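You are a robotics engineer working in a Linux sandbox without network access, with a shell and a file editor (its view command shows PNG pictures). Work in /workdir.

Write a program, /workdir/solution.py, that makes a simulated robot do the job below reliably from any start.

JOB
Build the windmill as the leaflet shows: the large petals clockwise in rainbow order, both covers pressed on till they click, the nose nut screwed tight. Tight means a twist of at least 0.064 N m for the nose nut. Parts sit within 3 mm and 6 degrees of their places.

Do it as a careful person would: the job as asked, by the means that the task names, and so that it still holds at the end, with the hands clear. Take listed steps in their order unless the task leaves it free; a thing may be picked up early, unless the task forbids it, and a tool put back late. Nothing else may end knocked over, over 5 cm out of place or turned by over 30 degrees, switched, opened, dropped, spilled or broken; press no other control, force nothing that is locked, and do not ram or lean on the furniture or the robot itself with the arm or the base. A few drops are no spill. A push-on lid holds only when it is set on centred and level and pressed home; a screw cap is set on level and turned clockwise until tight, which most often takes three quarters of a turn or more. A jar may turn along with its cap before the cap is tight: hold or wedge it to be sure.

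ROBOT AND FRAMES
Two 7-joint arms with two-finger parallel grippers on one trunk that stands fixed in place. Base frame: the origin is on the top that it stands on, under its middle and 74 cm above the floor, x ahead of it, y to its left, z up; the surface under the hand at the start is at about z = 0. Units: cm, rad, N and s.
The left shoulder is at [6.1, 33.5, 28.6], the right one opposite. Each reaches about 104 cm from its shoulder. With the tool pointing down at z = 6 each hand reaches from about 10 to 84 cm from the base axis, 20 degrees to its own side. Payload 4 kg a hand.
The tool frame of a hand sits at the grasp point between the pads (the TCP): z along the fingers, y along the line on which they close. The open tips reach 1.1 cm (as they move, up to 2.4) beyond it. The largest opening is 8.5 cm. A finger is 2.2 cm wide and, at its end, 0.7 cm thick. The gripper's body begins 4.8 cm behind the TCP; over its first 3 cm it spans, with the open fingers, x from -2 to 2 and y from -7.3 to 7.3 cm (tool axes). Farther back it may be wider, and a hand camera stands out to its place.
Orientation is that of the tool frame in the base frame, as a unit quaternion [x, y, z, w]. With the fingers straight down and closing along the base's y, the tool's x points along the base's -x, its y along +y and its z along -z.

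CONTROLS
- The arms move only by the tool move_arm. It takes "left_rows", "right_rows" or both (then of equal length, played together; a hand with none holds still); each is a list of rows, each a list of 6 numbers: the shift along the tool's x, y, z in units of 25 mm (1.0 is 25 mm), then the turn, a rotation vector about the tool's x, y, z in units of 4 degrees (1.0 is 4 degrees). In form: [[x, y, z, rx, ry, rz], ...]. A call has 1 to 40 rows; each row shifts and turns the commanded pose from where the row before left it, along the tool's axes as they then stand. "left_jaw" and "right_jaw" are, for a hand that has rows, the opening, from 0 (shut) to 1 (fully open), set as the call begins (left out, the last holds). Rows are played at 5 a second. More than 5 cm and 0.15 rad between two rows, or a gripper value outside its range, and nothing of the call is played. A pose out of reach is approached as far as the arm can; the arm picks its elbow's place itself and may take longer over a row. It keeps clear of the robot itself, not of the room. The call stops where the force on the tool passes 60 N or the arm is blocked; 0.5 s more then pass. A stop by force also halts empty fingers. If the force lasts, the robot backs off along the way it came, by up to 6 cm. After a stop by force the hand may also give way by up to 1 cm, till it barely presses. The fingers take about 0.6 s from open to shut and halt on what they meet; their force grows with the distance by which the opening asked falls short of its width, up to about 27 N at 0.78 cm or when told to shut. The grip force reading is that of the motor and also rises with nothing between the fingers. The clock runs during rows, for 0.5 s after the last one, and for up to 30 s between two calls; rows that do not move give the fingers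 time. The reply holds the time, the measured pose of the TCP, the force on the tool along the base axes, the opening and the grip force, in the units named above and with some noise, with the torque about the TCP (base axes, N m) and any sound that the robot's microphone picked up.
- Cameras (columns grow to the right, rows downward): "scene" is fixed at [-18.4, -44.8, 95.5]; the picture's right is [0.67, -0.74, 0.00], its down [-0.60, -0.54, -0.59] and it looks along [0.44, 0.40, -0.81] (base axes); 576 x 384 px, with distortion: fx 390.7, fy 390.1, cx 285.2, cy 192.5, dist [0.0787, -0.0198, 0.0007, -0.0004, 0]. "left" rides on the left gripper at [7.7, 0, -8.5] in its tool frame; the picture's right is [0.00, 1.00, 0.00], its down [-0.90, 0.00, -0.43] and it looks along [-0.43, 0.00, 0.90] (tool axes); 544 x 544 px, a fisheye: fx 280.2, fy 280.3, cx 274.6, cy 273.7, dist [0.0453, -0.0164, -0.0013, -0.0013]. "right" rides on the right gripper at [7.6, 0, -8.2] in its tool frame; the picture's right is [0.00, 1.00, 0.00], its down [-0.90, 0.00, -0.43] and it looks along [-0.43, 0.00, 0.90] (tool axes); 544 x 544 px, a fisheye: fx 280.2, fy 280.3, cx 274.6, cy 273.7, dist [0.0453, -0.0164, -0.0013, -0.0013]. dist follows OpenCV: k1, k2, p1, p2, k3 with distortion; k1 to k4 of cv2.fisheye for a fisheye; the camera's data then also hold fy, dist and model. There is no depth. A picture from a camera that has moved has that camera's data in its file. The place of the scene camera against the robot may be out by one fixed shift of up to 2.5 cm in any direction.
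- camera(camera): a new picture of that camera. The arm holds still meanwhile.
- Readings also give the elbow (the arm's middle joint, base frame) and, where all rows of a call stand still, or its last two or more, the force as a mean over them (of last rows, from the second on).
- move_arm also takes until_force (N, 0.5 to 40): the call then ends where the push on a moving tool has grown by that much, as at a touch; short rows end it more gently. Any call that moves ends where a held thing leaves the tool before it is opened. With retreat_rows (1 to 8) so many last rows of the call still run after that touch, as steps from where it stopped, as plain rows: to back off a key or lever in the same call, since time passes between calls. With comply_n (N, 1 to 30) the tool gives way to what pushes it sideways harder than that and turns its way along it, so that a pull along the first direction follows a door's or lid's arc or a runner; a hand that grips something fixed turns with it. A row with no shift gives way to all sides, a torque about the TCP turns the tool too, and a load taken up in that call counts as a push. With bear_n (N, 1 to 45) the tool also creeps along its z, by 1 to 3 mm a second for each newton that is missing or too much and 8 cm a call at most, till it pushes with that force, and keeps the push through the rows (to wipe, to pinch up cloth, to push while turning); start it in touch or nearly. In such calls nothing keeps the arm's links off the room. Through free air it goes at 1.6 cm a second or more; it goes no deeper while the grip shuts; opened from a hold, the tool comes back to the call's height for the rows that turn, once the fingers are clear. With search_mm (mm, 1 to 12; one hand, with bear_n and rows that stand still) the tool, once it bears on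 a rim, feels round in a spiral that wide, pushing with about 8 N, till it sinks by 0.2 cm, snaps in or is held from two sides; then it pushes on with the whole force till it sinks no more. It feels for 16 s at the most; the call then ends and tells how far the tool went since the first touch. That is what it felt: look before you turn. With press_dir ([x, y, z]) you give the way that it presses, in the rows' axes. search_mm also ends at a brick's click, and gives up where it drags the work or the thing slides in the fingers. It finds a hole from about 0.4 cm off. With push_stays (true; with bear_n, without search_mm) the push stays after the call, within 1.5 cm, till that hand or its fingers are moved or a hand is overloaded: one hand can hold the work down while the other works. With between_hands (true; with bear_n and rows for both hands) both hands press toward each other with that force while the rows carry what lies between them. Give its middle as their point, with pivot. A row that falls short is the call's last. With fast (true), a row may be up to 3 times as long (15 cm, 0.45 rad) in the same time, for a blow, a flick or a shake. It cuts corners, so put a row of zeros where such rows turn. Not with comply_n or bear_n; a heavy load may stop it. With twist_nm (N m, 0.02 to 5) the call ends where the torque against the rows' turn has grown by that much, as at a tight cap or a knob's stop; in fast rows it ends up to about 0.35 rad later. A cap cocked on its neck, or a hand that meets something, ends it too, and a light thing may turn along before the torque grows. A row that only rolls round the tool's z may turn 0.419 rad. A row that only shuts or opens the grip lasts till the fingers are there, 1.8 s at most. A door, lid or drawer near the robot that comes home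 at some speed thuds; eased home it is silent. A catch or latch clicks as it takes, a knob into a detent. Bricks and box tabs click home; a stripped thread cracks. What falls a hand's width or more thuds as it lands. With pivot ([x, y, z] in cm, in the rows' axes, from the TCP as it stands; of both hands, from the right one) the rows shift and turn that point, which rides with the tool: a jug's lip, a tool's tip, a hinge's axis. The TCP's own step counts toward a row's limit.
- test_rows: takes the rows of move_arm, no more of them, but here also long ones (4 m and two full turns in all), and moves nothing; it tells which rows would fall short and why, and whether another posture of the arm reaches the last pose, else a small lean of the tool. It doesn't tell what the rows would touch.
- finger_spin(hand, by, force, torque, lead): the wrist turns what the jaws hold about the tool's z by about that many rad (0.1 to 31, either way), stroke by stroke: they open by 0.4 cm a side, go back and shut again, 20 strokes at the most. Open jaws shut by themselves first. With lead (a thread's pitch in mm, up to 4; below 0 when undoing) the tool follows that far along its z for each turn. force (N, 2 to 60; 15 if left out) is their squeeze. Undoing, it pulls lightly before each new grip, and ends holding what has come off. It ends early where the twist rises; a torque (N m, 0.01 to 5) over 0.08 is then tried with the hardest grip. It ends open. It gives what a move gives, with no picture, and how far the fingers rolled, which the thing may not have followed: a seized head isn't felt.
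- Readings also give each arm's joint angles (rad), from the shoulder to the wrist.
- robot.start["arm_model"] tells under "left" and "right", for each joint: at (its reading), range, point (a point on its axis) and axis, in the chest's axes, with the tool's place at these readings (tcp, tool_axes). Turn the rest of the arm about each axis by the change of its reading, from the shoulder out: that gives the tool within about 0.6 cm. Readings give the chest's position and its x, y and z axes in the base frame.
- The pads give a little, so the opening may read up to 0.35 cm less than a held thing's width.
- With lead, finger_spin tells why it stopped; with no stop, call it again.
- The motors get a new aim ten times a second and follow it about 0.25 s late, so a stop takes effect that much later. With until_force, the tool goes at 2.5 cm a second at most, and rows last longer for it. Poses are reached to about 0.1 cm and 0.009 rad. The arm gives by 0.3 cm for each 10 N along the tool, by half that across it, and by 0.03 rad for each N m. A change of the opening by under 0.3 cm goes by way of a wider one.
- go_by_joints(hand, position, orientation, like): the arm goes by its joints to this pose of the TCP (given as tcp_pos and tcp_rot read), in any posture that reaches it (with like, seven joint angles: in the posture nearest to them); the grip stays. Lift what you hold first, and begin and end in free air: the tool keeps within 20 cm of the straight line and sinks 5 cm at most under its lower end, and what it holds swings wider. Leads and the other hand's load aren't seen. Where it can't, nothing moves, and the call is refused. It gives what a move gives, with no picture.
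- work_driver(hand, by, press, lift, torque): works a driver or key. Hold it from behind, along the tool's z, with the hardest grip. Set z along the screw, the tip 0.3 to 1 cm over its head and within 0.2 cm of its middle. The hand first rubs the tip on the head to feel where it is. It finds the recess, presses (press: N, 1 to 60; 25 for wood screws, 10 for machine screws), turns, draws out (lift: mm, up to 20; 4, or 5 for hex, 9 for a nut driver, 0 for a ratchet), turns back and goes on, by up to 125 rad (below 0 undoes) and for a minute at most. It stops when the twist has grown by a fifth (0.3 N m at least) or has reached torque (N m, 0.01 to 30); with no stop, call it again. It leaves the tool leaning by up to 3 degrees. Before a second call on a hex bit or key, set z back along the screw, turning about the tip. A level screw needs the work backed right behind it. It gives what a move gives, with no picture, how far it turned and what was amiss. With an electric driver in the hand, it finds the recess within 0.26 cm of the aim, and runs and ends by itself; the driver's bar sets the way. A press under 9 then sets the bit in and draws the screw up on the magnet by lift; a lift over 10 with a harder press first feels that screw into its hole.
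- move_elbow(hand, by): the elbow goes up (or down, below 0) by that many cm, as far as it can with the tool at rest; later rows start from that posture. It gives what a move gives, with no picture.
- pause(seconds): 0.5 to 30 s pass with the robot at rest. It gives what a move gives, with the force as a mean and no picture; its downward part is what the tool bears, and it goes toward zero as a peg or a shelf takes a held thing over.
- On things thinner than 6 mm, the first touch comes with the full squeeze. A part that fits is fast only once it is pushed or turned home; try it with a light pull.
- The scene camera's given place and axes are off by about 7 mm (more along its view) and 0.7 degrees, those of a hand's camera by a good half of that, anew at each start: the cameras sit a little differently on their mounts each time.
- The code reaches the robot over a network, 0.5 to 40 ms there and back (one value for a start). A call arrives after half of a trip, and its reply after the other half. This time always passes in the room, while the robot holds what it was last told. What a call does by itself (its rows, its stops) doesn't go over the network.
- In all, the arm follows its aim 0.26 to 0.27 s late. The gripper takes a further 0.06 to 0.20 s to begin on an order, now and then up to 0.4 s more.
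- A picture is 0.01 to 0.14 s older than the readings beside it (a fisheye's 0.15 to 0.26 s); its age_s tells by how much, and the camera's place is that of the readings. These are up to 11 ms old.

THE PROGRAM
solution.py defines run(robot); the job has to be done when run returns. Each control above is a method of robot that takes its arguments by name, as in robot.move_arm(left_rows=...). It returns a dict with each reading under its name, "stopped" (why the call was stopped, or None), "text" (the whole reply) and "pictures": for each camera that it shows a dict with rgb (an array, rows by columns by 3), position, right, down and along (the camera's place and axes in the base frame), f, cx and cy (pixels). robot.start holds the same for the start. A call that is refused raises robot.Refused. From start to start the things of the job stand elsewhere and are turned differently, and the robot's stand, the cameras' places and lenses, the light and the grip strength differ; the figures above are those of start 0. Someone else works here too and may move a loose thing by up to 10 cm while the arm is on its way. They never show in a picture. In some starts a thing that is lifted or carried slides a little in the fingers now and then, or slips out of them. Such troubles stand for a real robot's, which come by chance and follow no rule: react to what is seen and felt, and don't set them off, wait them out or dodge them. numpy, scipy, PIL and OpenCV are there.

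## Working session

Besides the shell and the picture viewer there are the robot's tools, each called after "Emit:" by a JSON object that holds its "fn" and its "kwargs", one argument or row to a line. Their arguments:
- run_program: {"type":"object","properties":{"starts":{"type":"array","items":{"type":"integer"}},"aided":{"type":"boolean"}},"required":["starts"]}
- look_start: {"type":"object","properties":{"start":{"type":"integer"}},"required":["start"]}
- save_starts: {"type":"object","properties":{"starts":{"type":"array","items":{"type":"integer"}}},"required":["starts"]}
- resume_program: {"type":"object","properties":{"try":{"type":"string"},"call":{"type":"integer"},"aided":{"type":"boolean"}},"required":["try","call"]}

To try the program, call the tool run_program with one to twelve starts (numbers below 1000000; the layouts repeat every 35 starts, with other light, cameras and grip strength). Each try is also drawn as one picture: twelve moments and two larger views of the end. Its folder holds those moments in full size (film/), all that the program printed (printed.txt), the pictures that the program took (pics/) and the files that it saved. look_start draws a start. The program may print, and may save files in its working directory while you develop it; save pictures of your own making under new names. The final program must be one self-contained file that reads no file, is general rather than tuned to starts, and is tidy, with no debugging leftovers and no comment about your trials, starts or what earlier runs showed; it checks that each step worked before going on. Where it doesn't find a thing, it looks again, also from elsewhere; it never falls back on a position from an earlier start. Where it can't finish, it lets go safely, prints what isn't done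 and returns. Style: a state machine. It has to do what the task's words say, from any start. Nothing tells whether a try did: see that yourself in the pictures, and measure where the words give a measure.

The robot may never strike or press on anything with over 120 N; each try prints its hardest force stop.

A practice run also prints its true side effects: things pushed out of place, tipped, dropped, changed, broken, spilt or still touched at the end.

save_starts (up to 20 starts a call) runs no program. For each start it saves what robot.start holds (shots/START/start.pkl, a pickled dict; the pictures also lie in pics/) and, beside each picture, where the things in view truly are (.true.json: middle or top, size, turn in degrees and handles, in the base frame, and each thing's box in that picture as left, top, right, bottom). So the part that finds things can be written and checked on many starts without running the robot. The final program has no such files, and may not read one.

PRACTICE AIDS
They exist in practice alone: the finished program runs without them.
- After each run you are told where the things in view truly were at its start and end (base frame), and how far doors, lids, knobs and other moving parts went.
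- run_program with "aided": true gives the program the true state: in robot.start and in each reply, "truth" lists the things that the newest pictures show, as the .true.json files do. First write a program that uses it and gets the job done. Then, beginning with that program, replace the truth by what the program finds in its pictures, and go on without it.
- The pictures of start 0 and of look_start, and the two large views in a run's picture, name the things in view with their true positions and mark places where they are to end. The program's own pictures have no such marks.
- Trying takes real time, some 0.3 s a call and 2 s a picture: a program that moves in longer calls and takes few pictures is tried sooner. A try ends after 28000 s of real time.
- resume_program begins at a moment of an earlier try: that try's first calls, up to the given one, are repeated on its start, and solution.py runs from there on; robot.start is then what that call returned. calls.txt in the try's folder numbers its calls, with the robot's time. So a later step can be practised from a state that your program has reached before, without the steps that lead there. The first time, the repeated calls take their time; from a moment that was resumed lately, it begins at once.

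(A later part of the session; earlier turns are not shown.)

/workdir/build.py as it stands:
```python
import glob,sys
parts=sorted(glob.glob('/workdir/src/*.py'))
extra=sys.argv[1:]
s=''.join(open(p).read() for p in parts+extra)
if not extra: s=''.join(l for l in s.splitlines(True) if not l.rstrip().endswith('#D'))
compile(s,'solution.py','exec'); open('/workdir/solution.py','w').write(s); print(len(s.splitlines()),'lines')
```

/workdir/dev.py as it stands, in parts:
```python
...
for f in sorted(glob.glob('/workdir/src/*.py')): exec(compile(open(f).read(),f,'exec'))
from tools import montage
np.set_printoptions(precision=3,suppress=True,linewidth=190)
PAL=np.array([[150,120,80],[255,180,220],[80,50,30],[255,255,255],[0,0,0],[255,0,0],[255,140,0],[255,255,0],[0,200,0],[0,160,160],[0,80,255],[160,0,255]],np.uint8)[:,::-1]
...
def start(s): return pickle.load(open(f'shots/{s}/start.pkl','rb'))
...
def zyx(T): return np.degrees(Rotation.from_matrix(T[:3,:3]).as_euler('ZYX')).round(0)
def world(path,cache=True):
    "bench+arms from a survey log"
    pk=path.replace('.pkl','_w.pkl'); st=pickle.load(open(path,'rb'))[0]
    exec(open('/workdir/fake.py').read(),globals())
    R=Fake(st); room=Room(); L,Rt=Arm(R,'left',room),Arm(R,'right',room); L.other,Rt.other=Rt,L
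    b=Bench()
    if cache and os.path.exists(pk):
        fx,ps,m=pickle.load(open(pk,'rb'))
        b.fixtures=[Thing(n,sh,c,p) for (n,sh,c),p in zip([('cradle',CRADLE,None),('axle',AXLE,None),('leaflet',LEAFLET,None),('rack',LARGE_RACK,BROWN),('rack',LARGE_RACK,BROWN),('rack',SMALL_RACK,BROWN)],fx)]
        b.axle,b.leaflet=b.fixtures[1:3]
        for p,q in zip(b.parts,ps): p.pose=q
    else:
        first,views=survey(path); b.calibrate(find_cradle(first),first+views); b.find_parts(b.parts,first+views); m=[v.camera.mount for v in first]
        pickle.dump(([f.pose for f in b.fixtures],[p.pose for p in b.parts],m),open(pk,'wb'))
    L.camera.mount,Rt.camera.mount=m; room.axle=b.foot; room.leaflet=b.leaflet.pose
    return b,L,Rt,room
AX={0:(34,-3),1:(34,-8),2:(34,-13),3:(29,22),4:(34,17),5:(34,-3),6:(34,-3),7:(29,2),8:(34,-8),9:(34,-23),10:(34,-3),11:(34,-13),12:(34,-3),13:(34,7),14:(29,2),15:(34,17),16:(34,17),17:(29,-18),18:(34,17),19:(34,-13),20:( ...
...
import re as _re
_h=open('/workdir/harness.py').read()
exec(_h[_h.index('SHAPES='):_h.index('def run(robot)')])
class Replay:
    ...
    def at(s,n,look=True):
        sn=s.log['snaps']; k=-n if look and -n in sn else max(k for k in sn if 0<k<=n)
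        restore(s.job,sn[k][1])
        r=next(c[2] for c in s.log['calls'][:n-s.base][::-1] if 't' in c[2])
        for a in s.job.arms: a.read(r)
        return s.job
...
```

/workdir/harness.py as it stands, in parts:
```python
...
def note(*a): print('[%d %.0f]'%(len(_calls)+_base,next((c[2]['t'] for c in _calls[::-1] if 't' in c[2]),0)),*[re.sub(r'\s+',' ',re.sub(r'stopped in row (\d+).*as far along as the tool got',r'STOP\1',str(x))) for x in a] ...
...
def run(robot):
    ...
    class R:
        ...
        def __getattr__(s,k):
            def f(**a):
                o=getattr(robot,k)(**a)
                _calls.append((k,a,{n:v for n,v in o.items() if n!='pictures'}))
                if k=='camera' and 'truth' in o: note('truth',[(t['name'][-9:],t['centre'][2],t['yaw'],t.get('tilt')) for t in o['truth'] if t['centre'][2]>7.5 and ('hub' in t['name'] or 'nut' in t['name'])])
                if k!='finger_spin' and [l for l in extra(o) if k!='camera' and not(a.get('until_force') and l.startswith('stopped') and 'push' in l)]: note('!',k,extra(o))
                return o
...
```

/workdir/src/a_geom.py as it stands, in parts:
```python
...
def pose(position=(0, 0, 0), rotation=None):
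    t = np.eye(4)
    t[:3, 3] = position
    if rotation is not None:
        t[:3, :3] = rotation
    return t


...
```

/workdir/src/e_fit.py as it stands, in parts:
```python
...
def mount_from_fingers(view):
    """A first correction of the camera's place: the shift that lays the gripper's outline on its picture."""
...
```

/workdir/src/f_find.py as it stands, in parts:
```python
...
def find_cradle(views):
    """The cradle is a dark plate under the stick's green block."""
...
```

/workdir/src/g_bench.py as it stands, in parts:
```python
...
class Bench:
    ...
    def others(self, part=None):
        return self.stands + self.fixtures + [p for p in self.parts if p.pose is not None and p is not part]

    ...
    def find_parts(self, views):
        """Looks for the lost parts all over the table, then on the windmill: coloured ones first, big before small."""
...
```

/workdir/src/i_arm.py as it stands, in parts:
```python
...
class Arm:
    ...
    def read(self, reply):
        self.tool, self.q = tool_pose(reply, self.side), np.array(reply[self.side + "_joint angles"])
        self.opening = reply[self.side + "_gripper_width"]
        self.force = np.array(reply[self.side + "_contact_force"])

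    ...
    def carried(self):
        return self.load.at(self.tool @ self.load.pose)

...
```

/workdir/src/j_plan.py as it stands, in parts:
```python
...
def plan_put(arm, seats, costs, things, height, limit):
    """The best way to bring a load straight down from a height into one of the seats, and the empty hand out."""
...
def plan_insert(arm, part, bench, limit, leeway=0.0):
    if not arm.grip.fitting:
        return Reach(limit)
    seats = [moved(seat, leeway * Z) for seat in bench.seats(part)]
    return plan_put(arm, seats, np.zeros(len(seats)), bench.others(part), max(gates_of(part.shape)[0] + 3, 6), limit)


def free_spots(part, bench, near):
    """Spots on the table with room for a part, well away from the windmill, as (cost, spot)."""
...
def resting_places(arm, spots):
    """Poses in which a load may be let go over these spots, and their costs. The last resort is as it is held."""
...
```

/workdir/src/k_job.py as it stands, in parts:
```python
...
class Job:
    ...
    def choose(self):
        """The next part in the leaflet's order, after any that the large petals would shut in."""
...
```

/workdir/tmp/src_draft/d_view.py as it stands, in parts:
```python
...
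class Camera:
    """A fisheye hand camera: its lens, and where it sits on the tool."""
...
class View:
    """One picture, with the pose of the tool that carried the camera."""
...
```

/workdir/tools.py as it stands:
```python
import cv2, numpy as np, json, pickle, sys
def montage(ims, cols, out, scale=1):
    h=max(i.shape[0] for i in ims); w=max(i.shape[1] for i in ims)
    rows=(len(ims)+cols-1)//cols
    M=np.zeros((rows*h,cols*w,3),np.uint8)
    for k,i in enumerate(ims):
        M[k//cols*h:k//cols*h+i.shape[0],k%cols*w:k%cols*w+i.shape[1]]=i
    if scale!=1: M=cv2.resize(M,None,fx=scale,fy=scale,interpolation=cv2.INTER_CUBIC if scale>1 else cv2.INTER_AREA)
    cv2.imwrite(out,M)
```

```bash
cd /workdir && cat src/j_plan.py; cat fake.py; head -20 tmp/p2.py
```

```text
# ----------------------------------------------------------------------------------------------
# Grips and plans
# ----------------------------------------------------------------------------------------------

PAD = 1.1
PLAY, RELEASE = 0.9, 0.6
BLADE_GRIP, RETREAT = 0.2, 7
PASSING_COST, RESTING_COST, AS_HELD_COST = 12, 18, 14


@dataclass(eq=False)
class Grip:
    """pose: the tool in the part's frame. fitting: the part can be built in with this grip."""

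    pose: np.ndarray
    width: float
    cost: float
    fitting: bool

    @property
    def opening(self):
        return min(self.width + PLAY, FULL_OPENING)


def pinch(frame, width, lean, cost, fitting):
    """A grip across the frame's y, from its z, with the pads' lowest corners level with its origin.

    With a lean above zero the hand leans toward x, and its camera rides on top."""
    side = 1 if lean >= 0 else -1
    inset = max(PAD - 1.2 * abs(lean), 0.3)
    tool = frame @ shift(side * inset) @ turn(Y * lean) @ DOWN @ shift(side * PAD, 0, -finger_reach(width))
    return Grip(tool, width, cost, fitting)


def edge_pinches(outline, width, depth, cost):
    """Grips on a sheet, from all round its edge."""
    normal = ring_normal(outline)
    for before, point, after in list(zip(np.roll(outline, 2, 0), outline, np.roll(outline, -2, 0)))[::3]:
        out = unit(np.cross(after - before, normal))
        for side in (normal, -normal):
            yield pinch(pose(point - depth * out, np.array([np.cross(side, out), side, out]).T), width, 0, cost, False)


def face_pinches(petal, frame, width, span, height):
    """Grips on two faces of a petal's head or peg, from all round, as deep as the blade, table and socket allow."""
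    points = apply(inverse(frame), np.r_[petal.shape.cloud, petal.shape.points])
    neck = 0.16 * (petal.shape is LARGE_PETAL) * (points[:, 0] > span / 2 + 0.02)
    blade = points[(np.abs(points[:, 1]) > width / 2 + 0.04 - neck) & (np.abs(points[:, 1]) < width / 2 + 1.8)]
    face = box(np.linspace(-span / 2, span / 2, 15), [0], np.linspace(0, height, 15))
    offsets = np.arange(-1.5, 1.51, 0.05)

    def clearing(plane, aside, margin):
        """How far back the fingertips stay to clear a plane, given as the row that yields heights above it."""
        return (margin - plane[3] - offsets * plane[0] + PAD * abs(plane[0]) + aside * abs(plane[1])) / plane[2]

    for lean in np.radians(np.arange(-180, 180, 12)):
        axes, fitting = turn(Y * lean), height > 0 and abs(lean) < rad(62)
        table = (petal.pose @ frame @ axes)[2]
        (u, _, v), (face_u, _, face_v) = apply(axes.T, blade).T, apply(axes.T, face).T
        tips = np.maximum(np.where(np.abs(u - offsets[:, None]) < PAD + 0.15, v + 0.18, -9).max(1), face_v.min() + 0.35)
        if fitting:
            tips = np.maximum(tips, clearing(axes[2], 0, 0.3))
        if table[2] > 0.3:
            tips = np.maximum(tips, clearing(table, (width + PLAY) / 2 + 0.7, 0.15))
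        contact = ((np.abs(face_u - offsets[:, None]) < PAD) & (face_v > tips[:, None])).mean(1)
        k = np.argmax(contact - 0.04 * np.abs(offsets - face_u.mean()))
        for side in (0, np.pi) if contact[k] > 0.12 else ():
            tool = frame @ axes @ shift(offsets[k], 0, tips[k] + finger_reach(width)) @ DOWN @ turn(Z * side)
            yield Grip(tool, width, 5 * max(0.7 - contact[k], 0) + min(abs(lean), 1), fitting)


def grips(part):
    shape = part.shape
    if shape.blades:
        return [*face_pinches(part, np.eye(4), HEAD_WIDTH, HEAD_LENGTH, HEAD_TOP),
                *face_pinches(part, turn(Z * np.pi / 2), HEAD_LENGTH, HEAD_WIDTH, HEAD_TOP),
                *face_pinches(part, turn(Z * np.pi / 2), 1.2, 0.78, -1.55),
                *edge_pinches(shape.blades[0], BLADE_GRIP, 2.0, 0.5)]
    width, floor = {COLLAR: (1.8, 0.22), NUT: (2.6, 0.2), LARGE_HUB: (2.2, 2.15), SMALL_HUB: (2.2, 2.15),
                    LARGE_COVER: (2.36, 0.47), SMALL_COVER: (2.36, 0.47)}[shape]
    found = [pinch(shift(z=floor), width, lean, 1.5 * abs(lean) + (lean < 0), shape is not NUT or lean == 0)
             for lean in np.radians([0, 12, 24, 33, 42, 52, 62, -35, -48, -60])]
    radius, height = shape.corners[:, 0].max(), shape.corners[:, 2].max()
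    if 2 * radius < FULL_OPENING - 0.3:
        underside = shift(z=min(height - 0.2, 1.0)) @ turn(X * np.pi)
        found += [pinch(underside, 2 * radius, lean, 1 + abs(lean), False) for lean in np.radians([0, 30, 60])]
    if radius > 2:
        found += list(edge_pinches(circle(radius, 0.15), 0.3, 1.4, 2))[:2]
    return found


def hand_gap(tool, opening, points):
    """How near the gripper comes to the points, up to 1 cm."""
    local = apply(inverse(tool), points)
    local = local[(np.abs(local - [2, 0, -11]) < [8.5, 9, 14.5]).all(1)]
    return gripper_bulk(opening).distances(local).min(initial=1.0)


def above_table(tool, opening):
    """How much lower the gripper could go before it is too near the table."""
    corners = gripper_bulk(opening).corners
    return (apply(tool, corners)[:, 2] - np.where(corners[:, 2] > -1, 0.08, 0.6)).min()


def crowding(way, opening, things):
    """How tight the gripper's way is among the things; infinite where it would touch one."""
    tools = [way[0]] + [t for a, b in zip(way, way[1:]) for t in between(a, b, 1.5, 0.1)]
    total = 0.0
    for thing in neighbours(way[0][:3, 3], things, 20):
        cloud = thing.cloud
        for tool in tools:
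            least = hand_gap(tool, opening, cloud) if tool is tools[0] else min(least, hand_gap(tool, opening, cloud))
            if least < 0.08:
                return np.inf
        total += 3 * max(0.8 - least, 0)
    return total


def suits(part, tool, grip):
    """Whether the fingers come in past the part and close on nothing but the faces meant."""
    cloud = part.cloud
    return (hand_gap(tool, grip.width + 0.2, cloud) > 0.03
            and all(hand_gap(tool @ shift(z=-back), grip.opening, cloud) > 0.08 for back in (0, 1, 2)))


@dataclass(eq=False)
class Reach:
    """A straight way in from free air. way runs from the target outward; q is the posture at its outer end."""

    cost: float
    choice: int = -1
    way: list = None
    q: np.ndarray = None


def has_room(arm, trail):
    return joint_margin(trail).min() > 0.05 and arm.clearance(trail).min() > -0.5


def way_out(arm, q, first):
    """The way from a posture, first along a vector and then up into free air, and the posture there."""
    hand = arm.hand_balls()
    way, trail = [arm.chain.forward(q)[0]], [q]
    for step in [first] + [3 * Z] * 6:
        way.append(moved(way[-1], step))
        trail = arm.chain.follow(trail[-1], way[-1])
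        if not has_room(arm, trail):
            break
        if arm.clearance(trail[-1], hand) > 0.5:
            return way, trail[-1]
    return None, None


def best_reach(arm, tools, costs, steps, hindrance, limit=np.inf):
    """The cheapest of these tool poses that the arm can get to. hindrance(way) adds to a pose's cost.

    steps(tool) gives two shifts: the first of the way out, and one that the arm must have room for as well."""
    best = Reach(limit)
    if not len(tools):
        return best
    q, strain = arm.postures(tools)
    total = strain + 0.3 * arm.effort(q) + np.asarray(costs)[:, None]
    for k in np.argsort(total.min(1)):
        if total[k].min() >= best.cost:
            break
        first, also = steps(tools[k])
        hindered = hindrance([tools[k], moved(tools[k], first)])
        for j in np.argsort(total[k])[:5]:
            if total[k, j] + hindered >= best.cost:
                break
            way, outer = way_out(arm, q[k, j], first)
            if way and has_room(arm, arm.chain.follow(q[k, j], moved(tools[k], also))):
                best = Reach(total[k, j] + hindered, k, way, outer)
    return best


def spins_of(shape):
    return SPINS[:1] if shape.blades else SPINS


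def swept(part, shifts):
    """Points that a part passes as it is shifted from one of these offsets to the next."""
    line = [p for a, b in zip(shifts, shifts[1:]) for p in np.linspace(a, b, int(length(b - a) / 0.3) + 2)]
    return (part.cloud[::4] + np.array(line)[:, None]).reshape(-1, 3)


def is_covered(part, things, start=Z):
    """Whether the windmill's petals are in the way of lifting a part straight up."""
    above = [t for t in things if t.shape is ROTOR or t.shape in HUBS and t.pose[2, 3] > max(5, part.middle[2] + 2)]
    lifted = swept(part, [start, start + 8 * Z])
    return any(t.distances(lifted).min() < 0.15 for t in neighbours(part.middle + start, above, part.shape.radius + 6))


def first_lift(part, things):
    """The shift after which a part can go straight up: out from under the petals, if it lies there."""
    if not is_covered(part, things):
        return 0.5 * Z
    axle = next(t for t in things if t.shape is AXLE)
    out = unit((part.middle - axle.middle) * [1, 1, 0])
    for far, angle, height in itertools.product((3, 6, 10, 14), (0, 0.7, -0.7, 1.3, -1.3), (0.5, 1.2, 2.7)):
        aside = apply(turn(Z * angle), far * out) + height * Z
        if not is_covered(part, things, aside):
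            passed = swept(part, [height * Z, aside])
            if all(t.distances(passed).min() > 0.1 for t in neighbours(part.middle, things, far + part.shape.radius)):
                return aside
    return 0.5 * Z


def plan_pick(arm, part, grip, things, lift, limit):
    """The best way for an arm to take this grip on a part."""
    tools = [part.pose @ spin @ grip.pose for spin in spins_of(part.shape)]
    tools = [t for t in tools if min(above_table(t, grip.opening), above_table(t, grip.width)) > 0]

    def hindrance(way):
        if not suits(part, way[0], grip):
            return np.inf
        way_up = [moved(way[0], offset) for offset in (0 * Z, lift[2] * Z, lift, lift + 6 * Z)]
        return crowding(way, grip.opening, things) + crowding(way_up, grip.width, things) / 4

    costs = [grip.cost + 0.8 * (1 + t[2, 2]) for t in tools]
    return best_reach(arm.supposing(opening=grip.opening), tools, costs, lambda t: (backward(t, 8), lift + 3 * Z),
                      hindrance, limit)


def plan_take(arms, part, things, onward):
    """The best way to pick a part up, as (cost, arm, grip, reach). onward(arm, limit) is the cost of what follows."""
    best, lift = (np.inf, None, None, None), first_lift(part, things)
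    for grip, arm in itertools.product(sorted(grips(part), key=lambda g: (not g.fitting, g.cost)), arms):
        idle = arm.alone
        reach = plan_pick(idle, part, grip, things, lift, best[0])
        if reach.way:
            loaded = idle.supposing(load=part.at(inverse(grip.pose)), grip=grip, opening=grip.width)
            cost = reach.cost + onward(loaded, best[0] - reach.cost)
            if cost < best[0]:
                best = (cost, arm, grip, reach)
    return best


def plan_put(arm, seats, costs, things, height, limit):
    """The best way to bring a load straight down from a height into one of the seats, and the empty hand out."""
    width, tools = arm.grip.width, np.array(seats) @ inverse(arm.load.pose)

    def hindrance(way):
        way_back = [way[0], way[0] @ shift(z=-RETREAT)]
        return (crowding(way, width, things) + crowding(way_back, width + RELEASE, things)) / 2

    return best_reach(arm, tools, costs, lambda t: (height * Z, backward(t, 4)), hindrance, limit)


def gates_of(shape):
    """The heights above its seat at which a part may catch: a socket's mouth, the axle's tip and its shoulder."""
    if shape in HUBS:
        return [PEG_LENGTH]
    return [height - LEVELS[shape] for height in (AXLE_TOP, AXLE_SHOULDER) if height > LEVELS[shape]]


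def plan_insert(arm, part, bench, limit, leeway=0.0):
    if not arm.grip.fitting:
        return Reach(limit)
    seats = [moved(seat, leeway * Z) for seat in bench.seats(part)]
    return plan_put(arm, seats, np.zeros(len(seats)), bench.others(part), max(gates_of(part.shape)[0] + 3, 6), limit)


def free_spots(part, bench, near):
    """Spots on the table with room for a part, well away from the windmill, as (cost, spot)."""
    spots = box(np.arange(14, 62, 3), bench.foot[1] + np.arange(-51, 52, 3), [1])
    room = np.min([t.distances(spots) - 4 * (t.shape in (LEAFLET, PLINTH, MAST)) for t in bench.others(part)], 0)
    room = np.minimum(room, length(spots[:, :2] - bench.foot[:2]) - 18) - part.shape.radius
    costs = 0.08 * length(spots - near) + np.maximum(4.5 - room, 0) + 30 * np.maximum(1.5 - room, 0)
    return [(costs[k], spots[k]) for k in np.argsort(costs)[:6]]


def resting_places(arm, spots):
    """Poses in which a load may be let go over these spots, and their costs. The last resort is as it is held."""
    shape, seats, costs = arm.load.shape, [], []
    rests = [(8 * (k > 0), rest) for k, rest in enumerate(shape.rests)] + [(AS_HELD_COST, DOWN @ arm.load.pose)]
    for awkward, rest in rests:
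        rest = moved(rest, -apply(rest, shape.middle) * [1, 1, 0] - lowest_point(shape, rest) * Z)
        fall = max(-above_table(rest @ inverse(arm.load.pose), arm.grip.width + RELEASE), 0)
        for (cost, spot), spin in itertools.product(spots, SPINS[::2]) if fall < 0.3 or awkward == AS_HELD_COST else ():
            seats.append(shift(*spot[:2], fall) @ spin @ rest)
            costs.append(cost + awkward + 4 * fall)
    return seats, np.array(costs)


def is_handy(grip, shape):
    """Whether this is the usual grip on a part that lies on the table."""
    return {LARGE_PETAL: grip.width == HEAD_WIDTH, SMALL_PETAL: grip.width == BLADE_GRIP}.get(shape, grip.fitting)


def partners(arm):
    """The fitting grips that a second hand can take on a load: (cost, grip, its pose in the first hand's frame)."""
    load, width, found = arm.load, arm.grip.width, []
    closed, opened = (gripper_bulk(w).cloud for w in (width, width + PLAY))
    for grip, spin in itertools.product(grips(load.at(shift(z=20))), spins_of(load.shape)[::3]):
        tool = load.pose @ spin @ grip.pose
        if grip.fitting and tool[2, 2] < 0.1 and grip.cost < 0.9:
            least = min([hand_gap(tool @ shift(z=-back), grip.opening, closed) for back in (0, 1.5, 3, 6)]
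                        + [hand_gap(tool, grip.width, opened - back * Z) for back in (0, 1.5, 3, 6)])
            if least > 0.25 and suits(load, tool, grip):
                found.append((2 * grip.cost + 4 * (1 - least) + abs(tool[2, 2] + 0.6), grip, tool))
    return sorted(found, key=lambda entry: entry[0])


def plan_pass(giver, tool_in_giver, grip):
    """Where two hands can meet: (the giver's posture, the taker's reach), or None."""
    taker, random = giver.other, giver.random
    theirs = backward(tool_in_giver, 1)
    side = unit(-Z - theirs) * giver.chain.sign
    up = unit(theirs - Z + 0.01 * np.cross(side, [0.6, 0.8, 0]))
    meeting = pose(giver.load.middle, np.array([np.cross(side, up), side, up]).T)
    turns = Rotation.from_euler("ZYX", random.normal(size=(500, 3)) * [0.45, 0.5, 0.2]).as_matrix()
    places = [pose(random.uniform([20, -32, 10], [58, 32, 26]), r) for r in turns]
    tools = np.array(places) @ inverse(meeting)
    ready = taker.alone.supposing(opening=grip.opening)
    q, strain = giver.postures(tools, giver.hand_balls())
    total = strain.min(1) + ready.postures(tools @ tool_in_giver, ready.hand_balls())[1].min(1)
    total += np.array([0.15 * p[2, 3] + 3 * (length(p[:2, 3] - giver.room.axle[:2]) < 20) for p in places])
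    for k in np.argsort(total)[:12]:
        posture, target = q[k, strain[k].argmin()], tools[k] @ tool_in_giver
        if np.isfinite(total[k]):
            facing = ready.supposing(other=giver.supposing(q=posture))
            reach = best_reach(facing, [target], [0], lambda t: (backward(t, 11), 0 * Z), lambda way: 0)
            if reach.way:
                there = taker.supposing(q=taker.chain.follow(reach.q, target)[-1], opening=grip.width)
                if way_out(giver.supposing(other=there, load=None), posture, backward(tools[k], 11))[0]:
                    return posture, reach
    return None
# kinematic stand-in for the robot: checks planning offline
class Fake:
    class Refused(Exception): pass
    def __init__(s,st): s.start=st; s.o=dict(st); s.ch={h:Chain(h) for h in('left','right')}
    def setq(s,h,q):
        T=s.ch[h].forward(q)[0]; s.o[h+'_joint angles']=list(q); s.o[h+'_tcp_pos']=list(T[:3,3]); s.o[h+'_tcp_rot']=list(Rotation.from_matrix(T[:3,:3]).as_quat())
    def go_by_joints(s,hand,position,orientation,like):
        s.o['t']=round(s.o['t']+.7+2.9*np.abs(np.array(like)-s.o[hand+'_joint angles']).max(),1); s.setq(hand,np.array(like)); return dict(s.o)
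    def pause(s,seconds): return dict(s.o)
    def camera(s,camera): return dict(s.o)
def sub(f,a,b,n=1):
    s=open(f).read(); assert s.count(a)==1,(f,a,s.count(a)); open(f,'w').write(s.replace(a,b))
def between(f,a,b,new):
    s=open(f).read(); i=s.index(a); j=s.index(b,i) if b else len(s); open(f,'w').write(s[:i]+new+s[j:])
between('src/a_geom.py','def with_yaw_of','def tilt_of','')
sub('src/g_bench.py','seen.pose if part.shape.blades else with_yaw_of(seen.pose, part.pose)','seen.pose')
sub('src/g_bench.py','''    def find_parts(self, views):''','''    def find_in_seat(self, part, views):
        """Looks whether a lost part has ended where it belongs."""
        fits = [refine(part.at(seat), views, self.others(), FREE / 3) for seat in self.seats(part)[:8]]
        marks = [likeness(fit, views, self.others()) for fit in fits]
        note("in seat?", np.round(marks, 2))  #D
        if max(marks) > LIKELY:
            self.place(part, fits[np.argmax(marks)].pose)

    def find_parts(self, views):''')
f='src/i_arm.py'
between(f,'    def rise(','    def play(','''    def _straight(self, direction, most):
        """The postures, 1 cm apart, through which the arm has room to take the tool in a direction."""
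        trail, floor = [self.q], min(self.clearance(self.q), 0) - 0.5
        for far in range(1, most + 1):
```

```bash
cd /workdir && cat > ed.py <<'E'
def sub(f,a,b):
    s=open(f).read(); assert s.count(a)==1,(f,a,s.count(a)); open(f,'w').write(s.replace(a,b))
def span(f,a,b,new):
    s=open(f).read(); i=s.index(a); j=s.index(b,i) if b else len(s); open(f,'w').write(s[:i]+new+s[j:])
E
python3 - <<'E'
from ed import *
sub('harness.py',"'push' in l","'changed by as much' in l")
sub('dev.py',"from tools import montage","from tools import montage\ndef note(*a): print('   ',*a)")
sub('dev.py',"b.find_parts(b.parts,first+views)","b.find_parts(first+views)")
E
cat > tmp/t1.py <<'E'
exec(open('/workdir/dev.py').read())
for s in range(25):
    st=start(s); cams={k:Camera(st,k) for k in('left','right')}
    vs=[View(st,cams[k]) for k in cams]
    for v in vs: mount_from_fingers(v)
    c=find_cradle(vs)
    print(s, None if c is None else (c.pose[:2,3]-AX[s]).round(1), None if c is None else zyx(c.pose)[0])
E
time python3 tmp/t1.py; ls runs | tail -30
```

```text
0 [-0.  -0.1] -0.0
1 [-0.1  0.2] -1.0
2 [0.  0.2] -0.0
3 [-0.2 -0.3] -0.0
4 [-0.2  0.6] -2.0
5 [-0.4 -0.1] -0.0
6 [-0.1 -0.1] -0.0
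7 [ 0.1 -0.1] -0.0
8 [-0.3 -0.1] -0.0
9 [-0.1  0.1] -1.0
10 [-0.3 -0. ] -1.0
11 [0.  0.1] -0.0
12 [-0.3  0.2] -0.0
13 [-0.3 -0.4] -0.0
14 [-0.3  0.1] 1.0
15 [-0.3 -0.1] -0.0
16 [ 0.1 -0.3] -0.0
17 [-0.  -0.4] 0.0
18 [-0.2 -0.1] 0.0
19 [-0.1  0. ] -0.0
20 [ 0.1 -0. ] -1.0
21 [-0.1 -0.2] 0.0
22 [-0.6  0.2] -3.0
23 [-0.5 -0.7] -0.0
24 [-0.4 -0.1] -0.0
003_start1
004_start1
005_start0
006_start0
007_start0
007_start17
007_start3
007_start9
008_start0
008_start1
008_start12
008_start16
008_start3
008_start9
009_start1
009_start16
009_start4
010_start1
010_start16
010_start4
010_start8
011_start16
012_start1
012_start4
012_start8
013_start16
real	0m15.687s
user	0m13.923s
sys	0m1.155s
```

```bash
cd /workdir && cat > tmp/t2.py <<'E'
exec(open('/workdir/dev.py').read())
import traceback
rp=Replay('012_start8')
sn=sorted(k for k in rp.log['snaps'] if k>0)
print([(k,rp.log['snaps'][k][0]) for k in sn])
for k in sn[:12]:
    job=rp.at(k,False); name=rp.log['snaps'][k][0]
    t=time.time()
    try:
        if name=='CHOOSE': print(k,job.choose(),round(time.time()-t,1))
        else:
            a=job.arm; r=plan_insert(a.alone,job.part,job.bench,np.inf,leeway=.25)
            seats,costs=resting_places(a,free_spots(job.part,job.bench,a.carried.middle))
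            p=plan_put(a.alone,seats,costs,job.bench.others(),6,np.inf)
            print(k,'insert',round(r.cost,1),'put',round(p.cost,1),round(time.time()-t,1))
    except Exception: traceback.print_exc()
E
time python3 tmp/t2.py
```

```text
[(35, 'CHOOSE'), (53, 'DECIDE'), (74, 'CHOOSE'), (85, 'CHOOSE'), (94, 'CHOOSE'), (109, 'DECIDE'), (129, 'CHOOSE'), (141, 'DECIDE'), (153, 'CHOOSE'), (165, 'DECIDE'), (178, 'CHOOSE'), (196, 'DECIDE'), (208, 'CHOOSE'), (209, 'CHOOSE')]
    PLAN collar  left cost 3.7 w 1.8 dir [ 0.41 -0.    0.91] [24. -6.  1.]
35 State.PICK 18.0
53 insert 1.9 put 1.8 1.4
    PLAN large hub  right cost 1.3 w 2.2 dir [ 0.41 -0.    0.91] [21. 37.  2.]
74 State.PICK 2.7
85 State.SEARCH 0.0
    PLAN large hub  right cost 1.3 w 2.2 dir [ 0.41 -0.    0.91] [20. 44.  2.]
94 State.PICK 1.0
109 insert 0.4 put 0.8 0.3
    PLAN yellow petal clearing right cost 6.1 w 1.56 dir [-0.   -0.41  0.91] [ 39. -18.   1.]
129 State.PICK 4.9
141 insert 2.6 put 2.8 0.3
    PLAN small petal 1 clearing right cost 3.6 w 0.2 dir [ 0.52  0.75 -0.41] [28.  5.  1.]
153 State.PICK 3.7
165 insert inf put 3.0 0.1
    PLAN nose nut clearing left cost 2.7 w 2.6 dir [ 0.21 -0.    0.98] [ 28. -14.   1.]
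178 State.PICK 9.3
196 insert inf put 1.9 0.1
real	0m42.895s
user	1m7.917s
sys	0m1.882s
```

```bash
cd /workdir && python3 build.py harness.py && nproc && free -g
```

```text
2504 lines
2
               total        used        free      shared  buff/cache   available
Mem:               3           0           3           0           0           3
Swap:              0           0           0
```

Emit:
{"fn": "run_program", "kwargs": {
  "starts": [0,1,4,8]
}}

```text
start 0: the program ran to its end; ended at 1654 s after 855 calls; force stops 0; side effects: none; picture: runs/014_start0/film.png
truly, at the start (base frame, cm): axle collar middle [25.2, 1.9, 0.7], turned 125.0 degrees; large hub middle [19.7, 33.6, 2.0], turned 82.0 degrees; large petal middle [41.2, 7.5, 1.2], turned -170.0 degrees; large petal middle [8.4, -14.9, 1.2], turned 14.0 degrees; large petal middle [41.9, -26.6, 2.9], turned -90.0 degrees; large petal middle [36.2, 29.1, 1.2], turned -125.0 degrees; large petal middle [30.4, -18.0, 2.3], turned -74.0 degrees; large petal middle [17.5, 5.1, 1.2], turned 80.0 degrees; small hub middle [16.1, -41.2, 2.0], turned -1.0 degrees; small petal middle [41.6, -13.5, 1.4], turned 106.0 degrees; small petal middle [59.1, -31.5, 1.4], turned 138.0 degrees; small petal middle [53.9, -16.3, 1.4], turned -124.0 degrees; large hub cover middle [32.6, 48.1, 0.8], turned 79.0 degrees; small hub cover middle [29.9, -36.7, 0.8], turned -118.0 degrees; nose nut middle [14.3, 20.1, 0.9], turned 147.0 degrees; windmill stick middle [47.1, -3.0, 8.0], turned -90.0 degrees
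truly, at the end (base frame, cm): large hub middle [34.0, -3.0, 6.0], turned 101.0 degrees; large petal middle [28.0, -7.9, 6.4], turned -139.0 degrees; large petal middle [26.7, -0.2, 6.4], turned 161.0 degrees; large petal middle [32.7, 4.7, 6.4], turned 101.0 degrees; large petal middle [40.0, 2.0, 6.4], turned 41.0 degrees; large petal middle [41.3, -5.7, 6.4], turned -19.0 degrees; large petal middle [35.3, -10.7, 6.4], turned -79.0 degrees; small hub middle [34.0, -3.0, 11.1], turned -18.0 degrees; small petal middle [33.0, 1.7, 11.1], turned 102.0 degrees; small petal middle [38.6, -4.4, 11.1], turned -18.0 degrees; small petal middle [30.4, -6.2, 11.1], turned -138.0 degrees; large hub cover middle [34.0, -3.0, 8.3], turned 20.0 degrees; small hub cover middle [34.0, -3.0, 13.4], turned -134.0 degrees; nose nut middle [34.0, -3.0, 15.2], turned 108.0 degrees
collar: something is no longer where it was
nose nut: the fingers met something on their way in
nose nut: the fingers met something on their way in
nose nut: the fingers met something on their way in
The windmill is built.

start 1: the program ran to its end; ended at 1815 s after 989 calls; force stops 0; side effects: mill nose on the floor; picture: runs/014_start1/film.png
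truly, at the start (base frame, cm): axle collar middle [29.2, 5.3, 0.7], turned 5.0 degrees; large hub middle [24.6, 36.9, 2.0], turned -83.0 degrees; large petal middle [44.8, 2.8, 1.2], turned 9.0 degrees; large petal middle [25.7, -40.7, 1.2], turned 161.0 degrees; large petal middle [9.9, -12.2, 1.2], turned 110.0 degrees; large petal middle [45.6, 28.9, 1.2], turned -171.0 degrees; large petal middle [29.8, -18.9, 1.2], turned 18.0 degrees; large petal middle [12.5, 12.7, 1.2], turned -80.0 degrees; small hub middle [32.4, -55.6, 2.0], turned -167.0 degrees; small petal middle [60.6, -27.4, 1.4], turned 51.0 degrees; small petal middle [49.1, -19.1, 2.0], turned -87.0 degrees; small petal middle [25.5, -5.5, 1.4], turned -74.0 degrees; large hub cover middle [38.6, 46.0, 0.8], turned -54.0 degrees; small hub cover middle [57.3, -43.1, 0.8], turned 119.0 degrees; nose nut middle [47.0, -33.9, 0.9], turned -33.0 degrees; leaflet middle [63.9, 20.8, 13.3], turned -89.0 degrees
truly, at the end (base frame, cm): large hub middle [34.0, -8.0, 6.0], turned -72.0 degrees; large petal middle [28.7, -13.7, 6.4], turned -132.0 degrees; large petal middle [26.4, -6.2, 6.4], turned 168.0 degrees; large petal middle [31.8, -0.5, 6.4], turned 108.0 degrees; large petal middle [39.4, -2.2, 6.4], turned 48.0 degrees; large petal middle [41.6, -9.7, 6.4], turned -12.0 degrees; large petal middle [36.3, -15.4, 6.4], turned -72.0 degrees; small hub middle [34.0, -8.0, 11.1], turned -94.0 degrees; small petal middle [33.8, -12.7, 11.1], turned -94.0 degrees; small petal middle [38.3, -5.8, 11.1], turned 26.0 degrees; small petal middle [30.0, -5.3, 11.1], turned 146.0 degrees; large hub cover middle [34.0, -8.0, 8.3], turned 156.0 degrees; small hub cover middle [34.0, -8.0, 13.4],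 turned 72.0 degrees; windmill stick middle [47.1, -8.0, 8.0], turned -90.0 degrees; leaflet middle [63.9, 20.8, 13.3], turned -89.0 degrees
small petal 1: it has slipped out of the fingers
small petal 1: the left arm was stopped: stopped (left hand): the held thing left the tool; the commanded pose is now the measured one
nose nut: it does not get tight
solution.py:846: RuntimeWarning: invalid value encountered in scalar power
  * unit(v.eye - spot)[2] ** 0.5 / length(v.eye - spot) for v in views])
nose nut: it is not in sight
nose nut: it is not in sight
nose nut: it is not in sight
nose nut: there is no way to pick it up
nose nut: it is not in sight

start 4: the program ran to its end; ended at 1644 s after 805 calls; force stops 0; side effects: none; picture: runs/014_start4/film.png
truly, at the start (base frame, cm): axle collar middle [30.2, 24.2, 0.7], turned 127.0 degrees; large hub middle [10.6, 48.5, 2.0], turned 8.0 degrees; large petal middle [42.7, 27.8, 1.2], turned -88.0 degrees; large petal middle [19.3, 24.8, 1.2], turned -35.0 degrees; large petal middle [41.9, -6.6, 2.9], turned -90.0 degrees; large petal middle [31.1, 46.4, 1.2], turned -159.0 degrees; large petal middle [29.5, -11.5, 1.2], turned 84.0 degrees; large petal middle [20.3, 12.4, 1.2], turned -173.0 degrees; small hub middle [13.1, -10.0, 2.0], turned -24.0 degrees; small petal middle [44.3, -22.1, 1.4], turned -116.0 degrees; small petal middle [59.3, 0.5, 1.4], turned -5.0 degrees; small petal middle [52.7, 8.1, 1.4], turned -87.0 degrees; large hub cover middle [26.0, 58.5, 0.8], turned 8.0 degrees; small hub cover middle [33.6, -29.1, 0.8], turned -157.0 degrees; nose nut middle [37.3, -19.4, 0.9], turned -151.0 degrees; leaflet middle [60.3, 49.8, 13.3], turned -89.0 degrees
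truly, at the end (base frame, cm): large hub middle [34.0, 17.0, 6.0], turned -1.0 degrees; large petal middle [37.7, 10.1, 6.4], turned -61.0 degrees; large petal middle [29.9, 10.3, 6.4], turned -121.0 degrees; large petal middle [26.2, 17.2, 6.4], turned 179.0 degrees; large petal middle [30.2, 23.8, 6.4], turned 119.0 degrees; large petal middle [38.1, 23.6, 6.4], turned 59.0 degrees; large petal middle [41.8, 16.8, 6.4], turned -1.0 degrees; small hub middle [33.9, 17.0, 11.1], turned 28.0 degrees; small petal middle [38.2, 19.3, 11.1], turned 28.0 degrees; small petal middle [29.9, 19.5, 11.1], turned 148.0 degrees; small petal middle [33.8, 12.2, 11.1], turned -92.0 degrees; large hub cover middle [34.0, 17.0, 8.3], turned 24.0 degrees; small hub cover middle [33.9, 17.0, 13.4], turned -173.0 degrees; nose nut middle [34.0, 17.0, 15.2], turned -117.0 degrees
purple petal: something is no longer where it was
large cover: it has slipped out of the fingers
The windmill is built.

start 8: the program ran to its end; ended at 1554 s after 779 calls; force stops 0; side effects: none; picture: runs/014_start8/film.png
truly, at the start (base frame, cm): axle collar middle [23.9, -6.2, 0.7], turned 60.0 degrees; large hub middle [20.8, 37.4, 2.0], turned 111.0 degrees; large petal middle [15.6, -9.5, 1.2], turned 87.0 degrees; large petal middle [21.5, -26.2, 1.5], turned -100.0 degrees; large petal middle [38.7, -18.4, 1.2], turned -17.0 degrees; large petal middle [38.8, 22.4, 1.2], turned -156.0 degrees; large petal middle [41.5, -30.3, 1.5], turned -16.0 degrees; large petal middle [22.6, 21.7, 1.2], turned -107.0 degrees; small hub middle [30.6, -46.0, 2.0], turned 171.0 degrees; small petal middle [52.2, -44.0, 1.4], turned -162.0 degrees; small petal middle [44.4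, 5.1, 1.4], turned 130.0 degrees; small petal middle [28.1, 4.8, 1.4], turned 67.0 degrees; large hub cover middle [38.4, 36.9, 0.8], turned 117.0 degrees; small hub cover middle [31.4, -61.2, 0.8], turned 134.0 degrees; nose nut middle [28.2, -13.8, 0.9], turned 142.0 degrees; leaflet middle [62.7, 19.2, 13.3], turned -91.0 degrees
truly, at the end (base frame, cm): large hub middle [34.0, -8.0, 6.0], turned 113.0 degrees; large petal middle [41.7, -9.1, 6.4], turned -7.0 degrees; large petal middle [36.9, -15.2, 6.4], turned -67.0 degrees; large petal middle [29.1, -14.1, 6.4], turned -127.0 degrees; small hub middle [34.0, -8.0, 11.1], turned -168.0 degrees; small petal middle [35.4, -3.4, 11.1], turned 72.0 degrees; small petal middle [37.2, -11.5, 11.1], turned -48.0 degrees; small petal middle [29.3, -9.0, 11.1], turned -168.0 degrees; large hub cover middle [34.0, -8.0, 8.3], turned 177.0 degrees; small hub cover middle [34.0, -8.0, 13.4], turned -99.0 degrees; nose nut middle [34.0, -8.0, 15.2], turned 56.0 degrees
large hub: something is no longer where it was
The windmill is built.
```

```bash
cd /workdir && ls runs/014_start0 && grep -n -A200 "nose nut" runs/014_start0/notes.txt | cut -c1-230 | tail -70
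```

```text
calls.txt
film
film.png
log.pkl
notes.txt
pics
printed.txt
solution.py
214-[684 1198] ! move_arm ['right hand out of reach, approached as far as the arm can: row 1 (row 1: the arm would meet the other arm; short by 0.5 cm and 0.0 rad)']
215-[685 1199] ! move_arm ['right hand out of reach, approached as far as the arm can: row 1 (row 1: the arm would meet the other arm; short by 0.4 cm and 0.0 rad)']
216-[686 1200] ! move_arm ['right hand out of reach, approached as far as the arm can: row 1 (row 1: the arm would meet the other arm; short by 0.3 cm and 0.0 rad)']
217-[686 1200] TROUBLE the fingers met something on their way in
218-[686 1200] RECOVER
219-[688 1202] SEARCH
220-[701 1228] in seat? [0. 0. 0. 0. 0. 0. 0. 0.]
221:[701 1228] found nose nut [14.277 20.074 0.9 ] 0.0
222:[701 1228] PLAN nose nut  right cost 3.6 w 2.6 dir [-0. -0. 1.] [14. 20. 1.]
223-[708 1245] ! move_arm ['right hand out of reach, approached as far as the arm can: row 5 (row 5: the arm would meet the other arm; short by 1.5 cm and 0.0 rad)']
224-[710 1246] confirm 0.74 295 [ 0.03 -0.06 -0. -0. 0. 0.02]
225-[711 1247] ! move_arm ['right hand out of reach, approached as far as the arm can: row 1 (row 1: the arm would meet the other arm; short by 1.4 cm and 0.0 rad)']
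226-[712 1248] ! move_arm ['right hand out of reach, approached as far as the arm can: row 2 (row 2: the arm would meet the other arm; short by 0.3 cm and 0.0 rad)']
227-[713 1249] ! move_arm ['right hand out of reach, approached as far as the arm can: row 1 (row 1: the arm would meet the other arm; short by 0.4 cm and 0.0 rad)']
228-[714 1250] ! move_arm ['right hand out of reach, approached as far as the arm can: row 1 (row 1: the arm would meet the other arm; short by 0.4 cm and 0.0 rad)']
229-[715 1250] ! move_arm ['right hand out of reach, approached as far as the arm can: row 1 (row 1: the arm would meet the other arm; short by 0.5 cm and 0.0 rad)']
230-[716 1251] ! move_arm ['right hand out of reach, approached as far as the arm can: row 1 (row 1: the arm would meet the other arm; short by 0.4 cm and 0.0 rad)']
231-[717 1252] ! move_arm ['right hand out of reach, approached as far as the arm can: row 1 (row 1: the arm would meet the other arm; short by 0.4 cm and 0.0 rad)']
232-[718 1252] ! move_arm ['right hand out of reach, approached as far as the arm can: row 1 (row 1: the arm would meet the other arm; short by 0.4 cm and 0.0 rad)']
233-[719 1253] ! move_arm ['right hand out of reach, approached as far as the arm can: row 1 (row 1: the arm would meet the other arm; short by 0.4 cm and 0.0 rad)']
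234-[719 1253] TROUBLE the fingers met something on their way in
235-[719 1253] RECOVER
236-[721 1256] SEARCH
237-[734 1288] in seat? [0. 0. 0. 0. 0. 0. 0. 0.]
238:[734 1288] found nose nut [14.292 20.075 0.9 ] 0.0
239:[734 1288] PLAN nose nut  right cost 9.6 w 2.6 dir [-0. -0. 1.] [14. 20. 1.]
240-[741 1305] ! move_arm ['right hand out of reach, approached as far as the arm can: row 6 (row 6: the arm would meet the other arm; short by 1.4 cm and 0.0 rad)']
241-[743 1306] confirm 0.72 293 [-0.01 -0.06 0. -0. -0. 0.02]
242-[744 1307] ! move_arm ['right hand out of reach, approached as far as the arm can: row 1 (row 1: the arm would meet the other arm; short by 1.4 cm and 0.0 rad)']
243-[745 1308] ! move_arm ['right hand out of reach, approached as far as the arm can: row 1 (row 1: the arm would meet the other arm; short by 0.4 cm and 0.0 rad)']
244-[746 1309] ! move_arm ['right hand out of reach, approached as far as the arm can: row 1 (row 1: the arm would meet the other arm; short by 0.4 cm and 0.0 rad)']
245-[747 1310] ! move_arm ['right hand out of reach, approached as far as the arm can: row 1 (row 1: the arm would meet the other arm; short by 0.3 cm and 0.0 rad)']
246-[748 1310] ! move_arm ['right hand out of reach, approached as far as the arm can: row 1 (row 1: the arm would meet the other arm; short by 0.4 cm and 0.0 rad)']
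247-[749 1311] ! move_arm ['right hand out of reach, approached as far as the arm can: row 1 (row 1: the arm would meet the other arm; short by 0.4 cm and 0.0 rad)']
248-[750 1312] ! move_arm ['right hand out of reach, approached as far as the arm can: row 1 (row 1: the arm would meet the other arm; short by 0.4 cm and 0.0 rad)']
249-[751 1313] ! move_arm ['right hand out of reach, approached as far as the arm can: row 1 (row 1: the arm would meet the other arm; short by 0.4 cm and 0.0 rad)']
250-[752 1313] ! move_arm ['right hand out of reach, approached as far as the arm can: row 1 (row 1: the arm would meet the other arm; short by 0.5 cm and 0.0 rad)']
251-[752 1313] TROUBLE the fingers met something on their way in
252-[752 1313] RECOVER
253-[754 1316] SEARCH
254-[767 1347] in seat? [0. 0. 0. 0. 0. 0. 0. 0.]
255:[767 1347] found nose nut [14.29 20.066 0.9 ] 0.0
256:[767 1347] PLAN nose nut  right cost 19.5 w 2.6 dir [ 0.41 -0. 0.91] [14. 20. 1.]
257-[776 1365] confirm 0.62 282 [0.03 0.01 0. 0. 0. 0.02]
258-[782 1372] shut 2.56 of 2.6
259-[786 1376] hold [0.81 0.1 0. ] False 2.56
260-[786 1376] HAND_OVER
261-[786 1376] LAY_DOWN
262-[789 1382] rest True [-0.11 0.07 0.15 0. -0. -0. ]
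263:[793 1386] PLAN nose nut  right cost 19.4 w 2.6 dir [-0. -0. 1.] [14. 18. 1.]
264-[801 1398] confirm 0.66 337 [-0.06 -0.01 -0. -0. -0. -0.04]
265-[807 1405] shut 2.61 of 2.6
266-[811 1409] hold [0.51 0.03 0. ] False 2.61
267-[811 1409] INSERT
268-[816 1416] hold [0.58 0.01 0. ] False 2.61
269-[819 1420] gate 0.98 [0. 0.] None [ 0.08 -0.02 0.64 -0. -0. -0. ]
270-[820 1421] down [-0.02 0.03 0.42 0. 0.01 -0. ] [-0.1 0.1 0.4] 
271-[820 1421] TIGHTEN
272-[821 1457] spin 9.006 None [-0.049 -0.076 17.12 ] 
273-[823 1505] spin 9.006 None [ 0.011 0.024 17.01 ] 
274-[828 1545] spin 9.006 None [-0.059 0.094 17.01 ] 
275-[833 1594] spin 9.006 None [ 0.001 0.134 16.98 ] 
276-[835 1618] spin 1.1 the twist at the wrist rose to the torque asked for [ 0.021 0.054 16.98 ] 
277-[837 1630] spin 0.035 the twist at the wrist rose to the torque asked for [ 0.011 0.054 16.97 ] 
278:[841 1634] seated? nose nut 0.68 165 [ 0.14 -0.05 0.32] [0.03 0.02 0.02]
279-[841 1634] INSPECT
280:[850 1650] seated? nose nut 0.60 542 [ 0.01 -0. -0.09] [-0.01 -0. -0.02]
281-[850 1650] FINISH
282-[850 1650] RECOVER
283-[851 1654] real 1592 cpu 205
```

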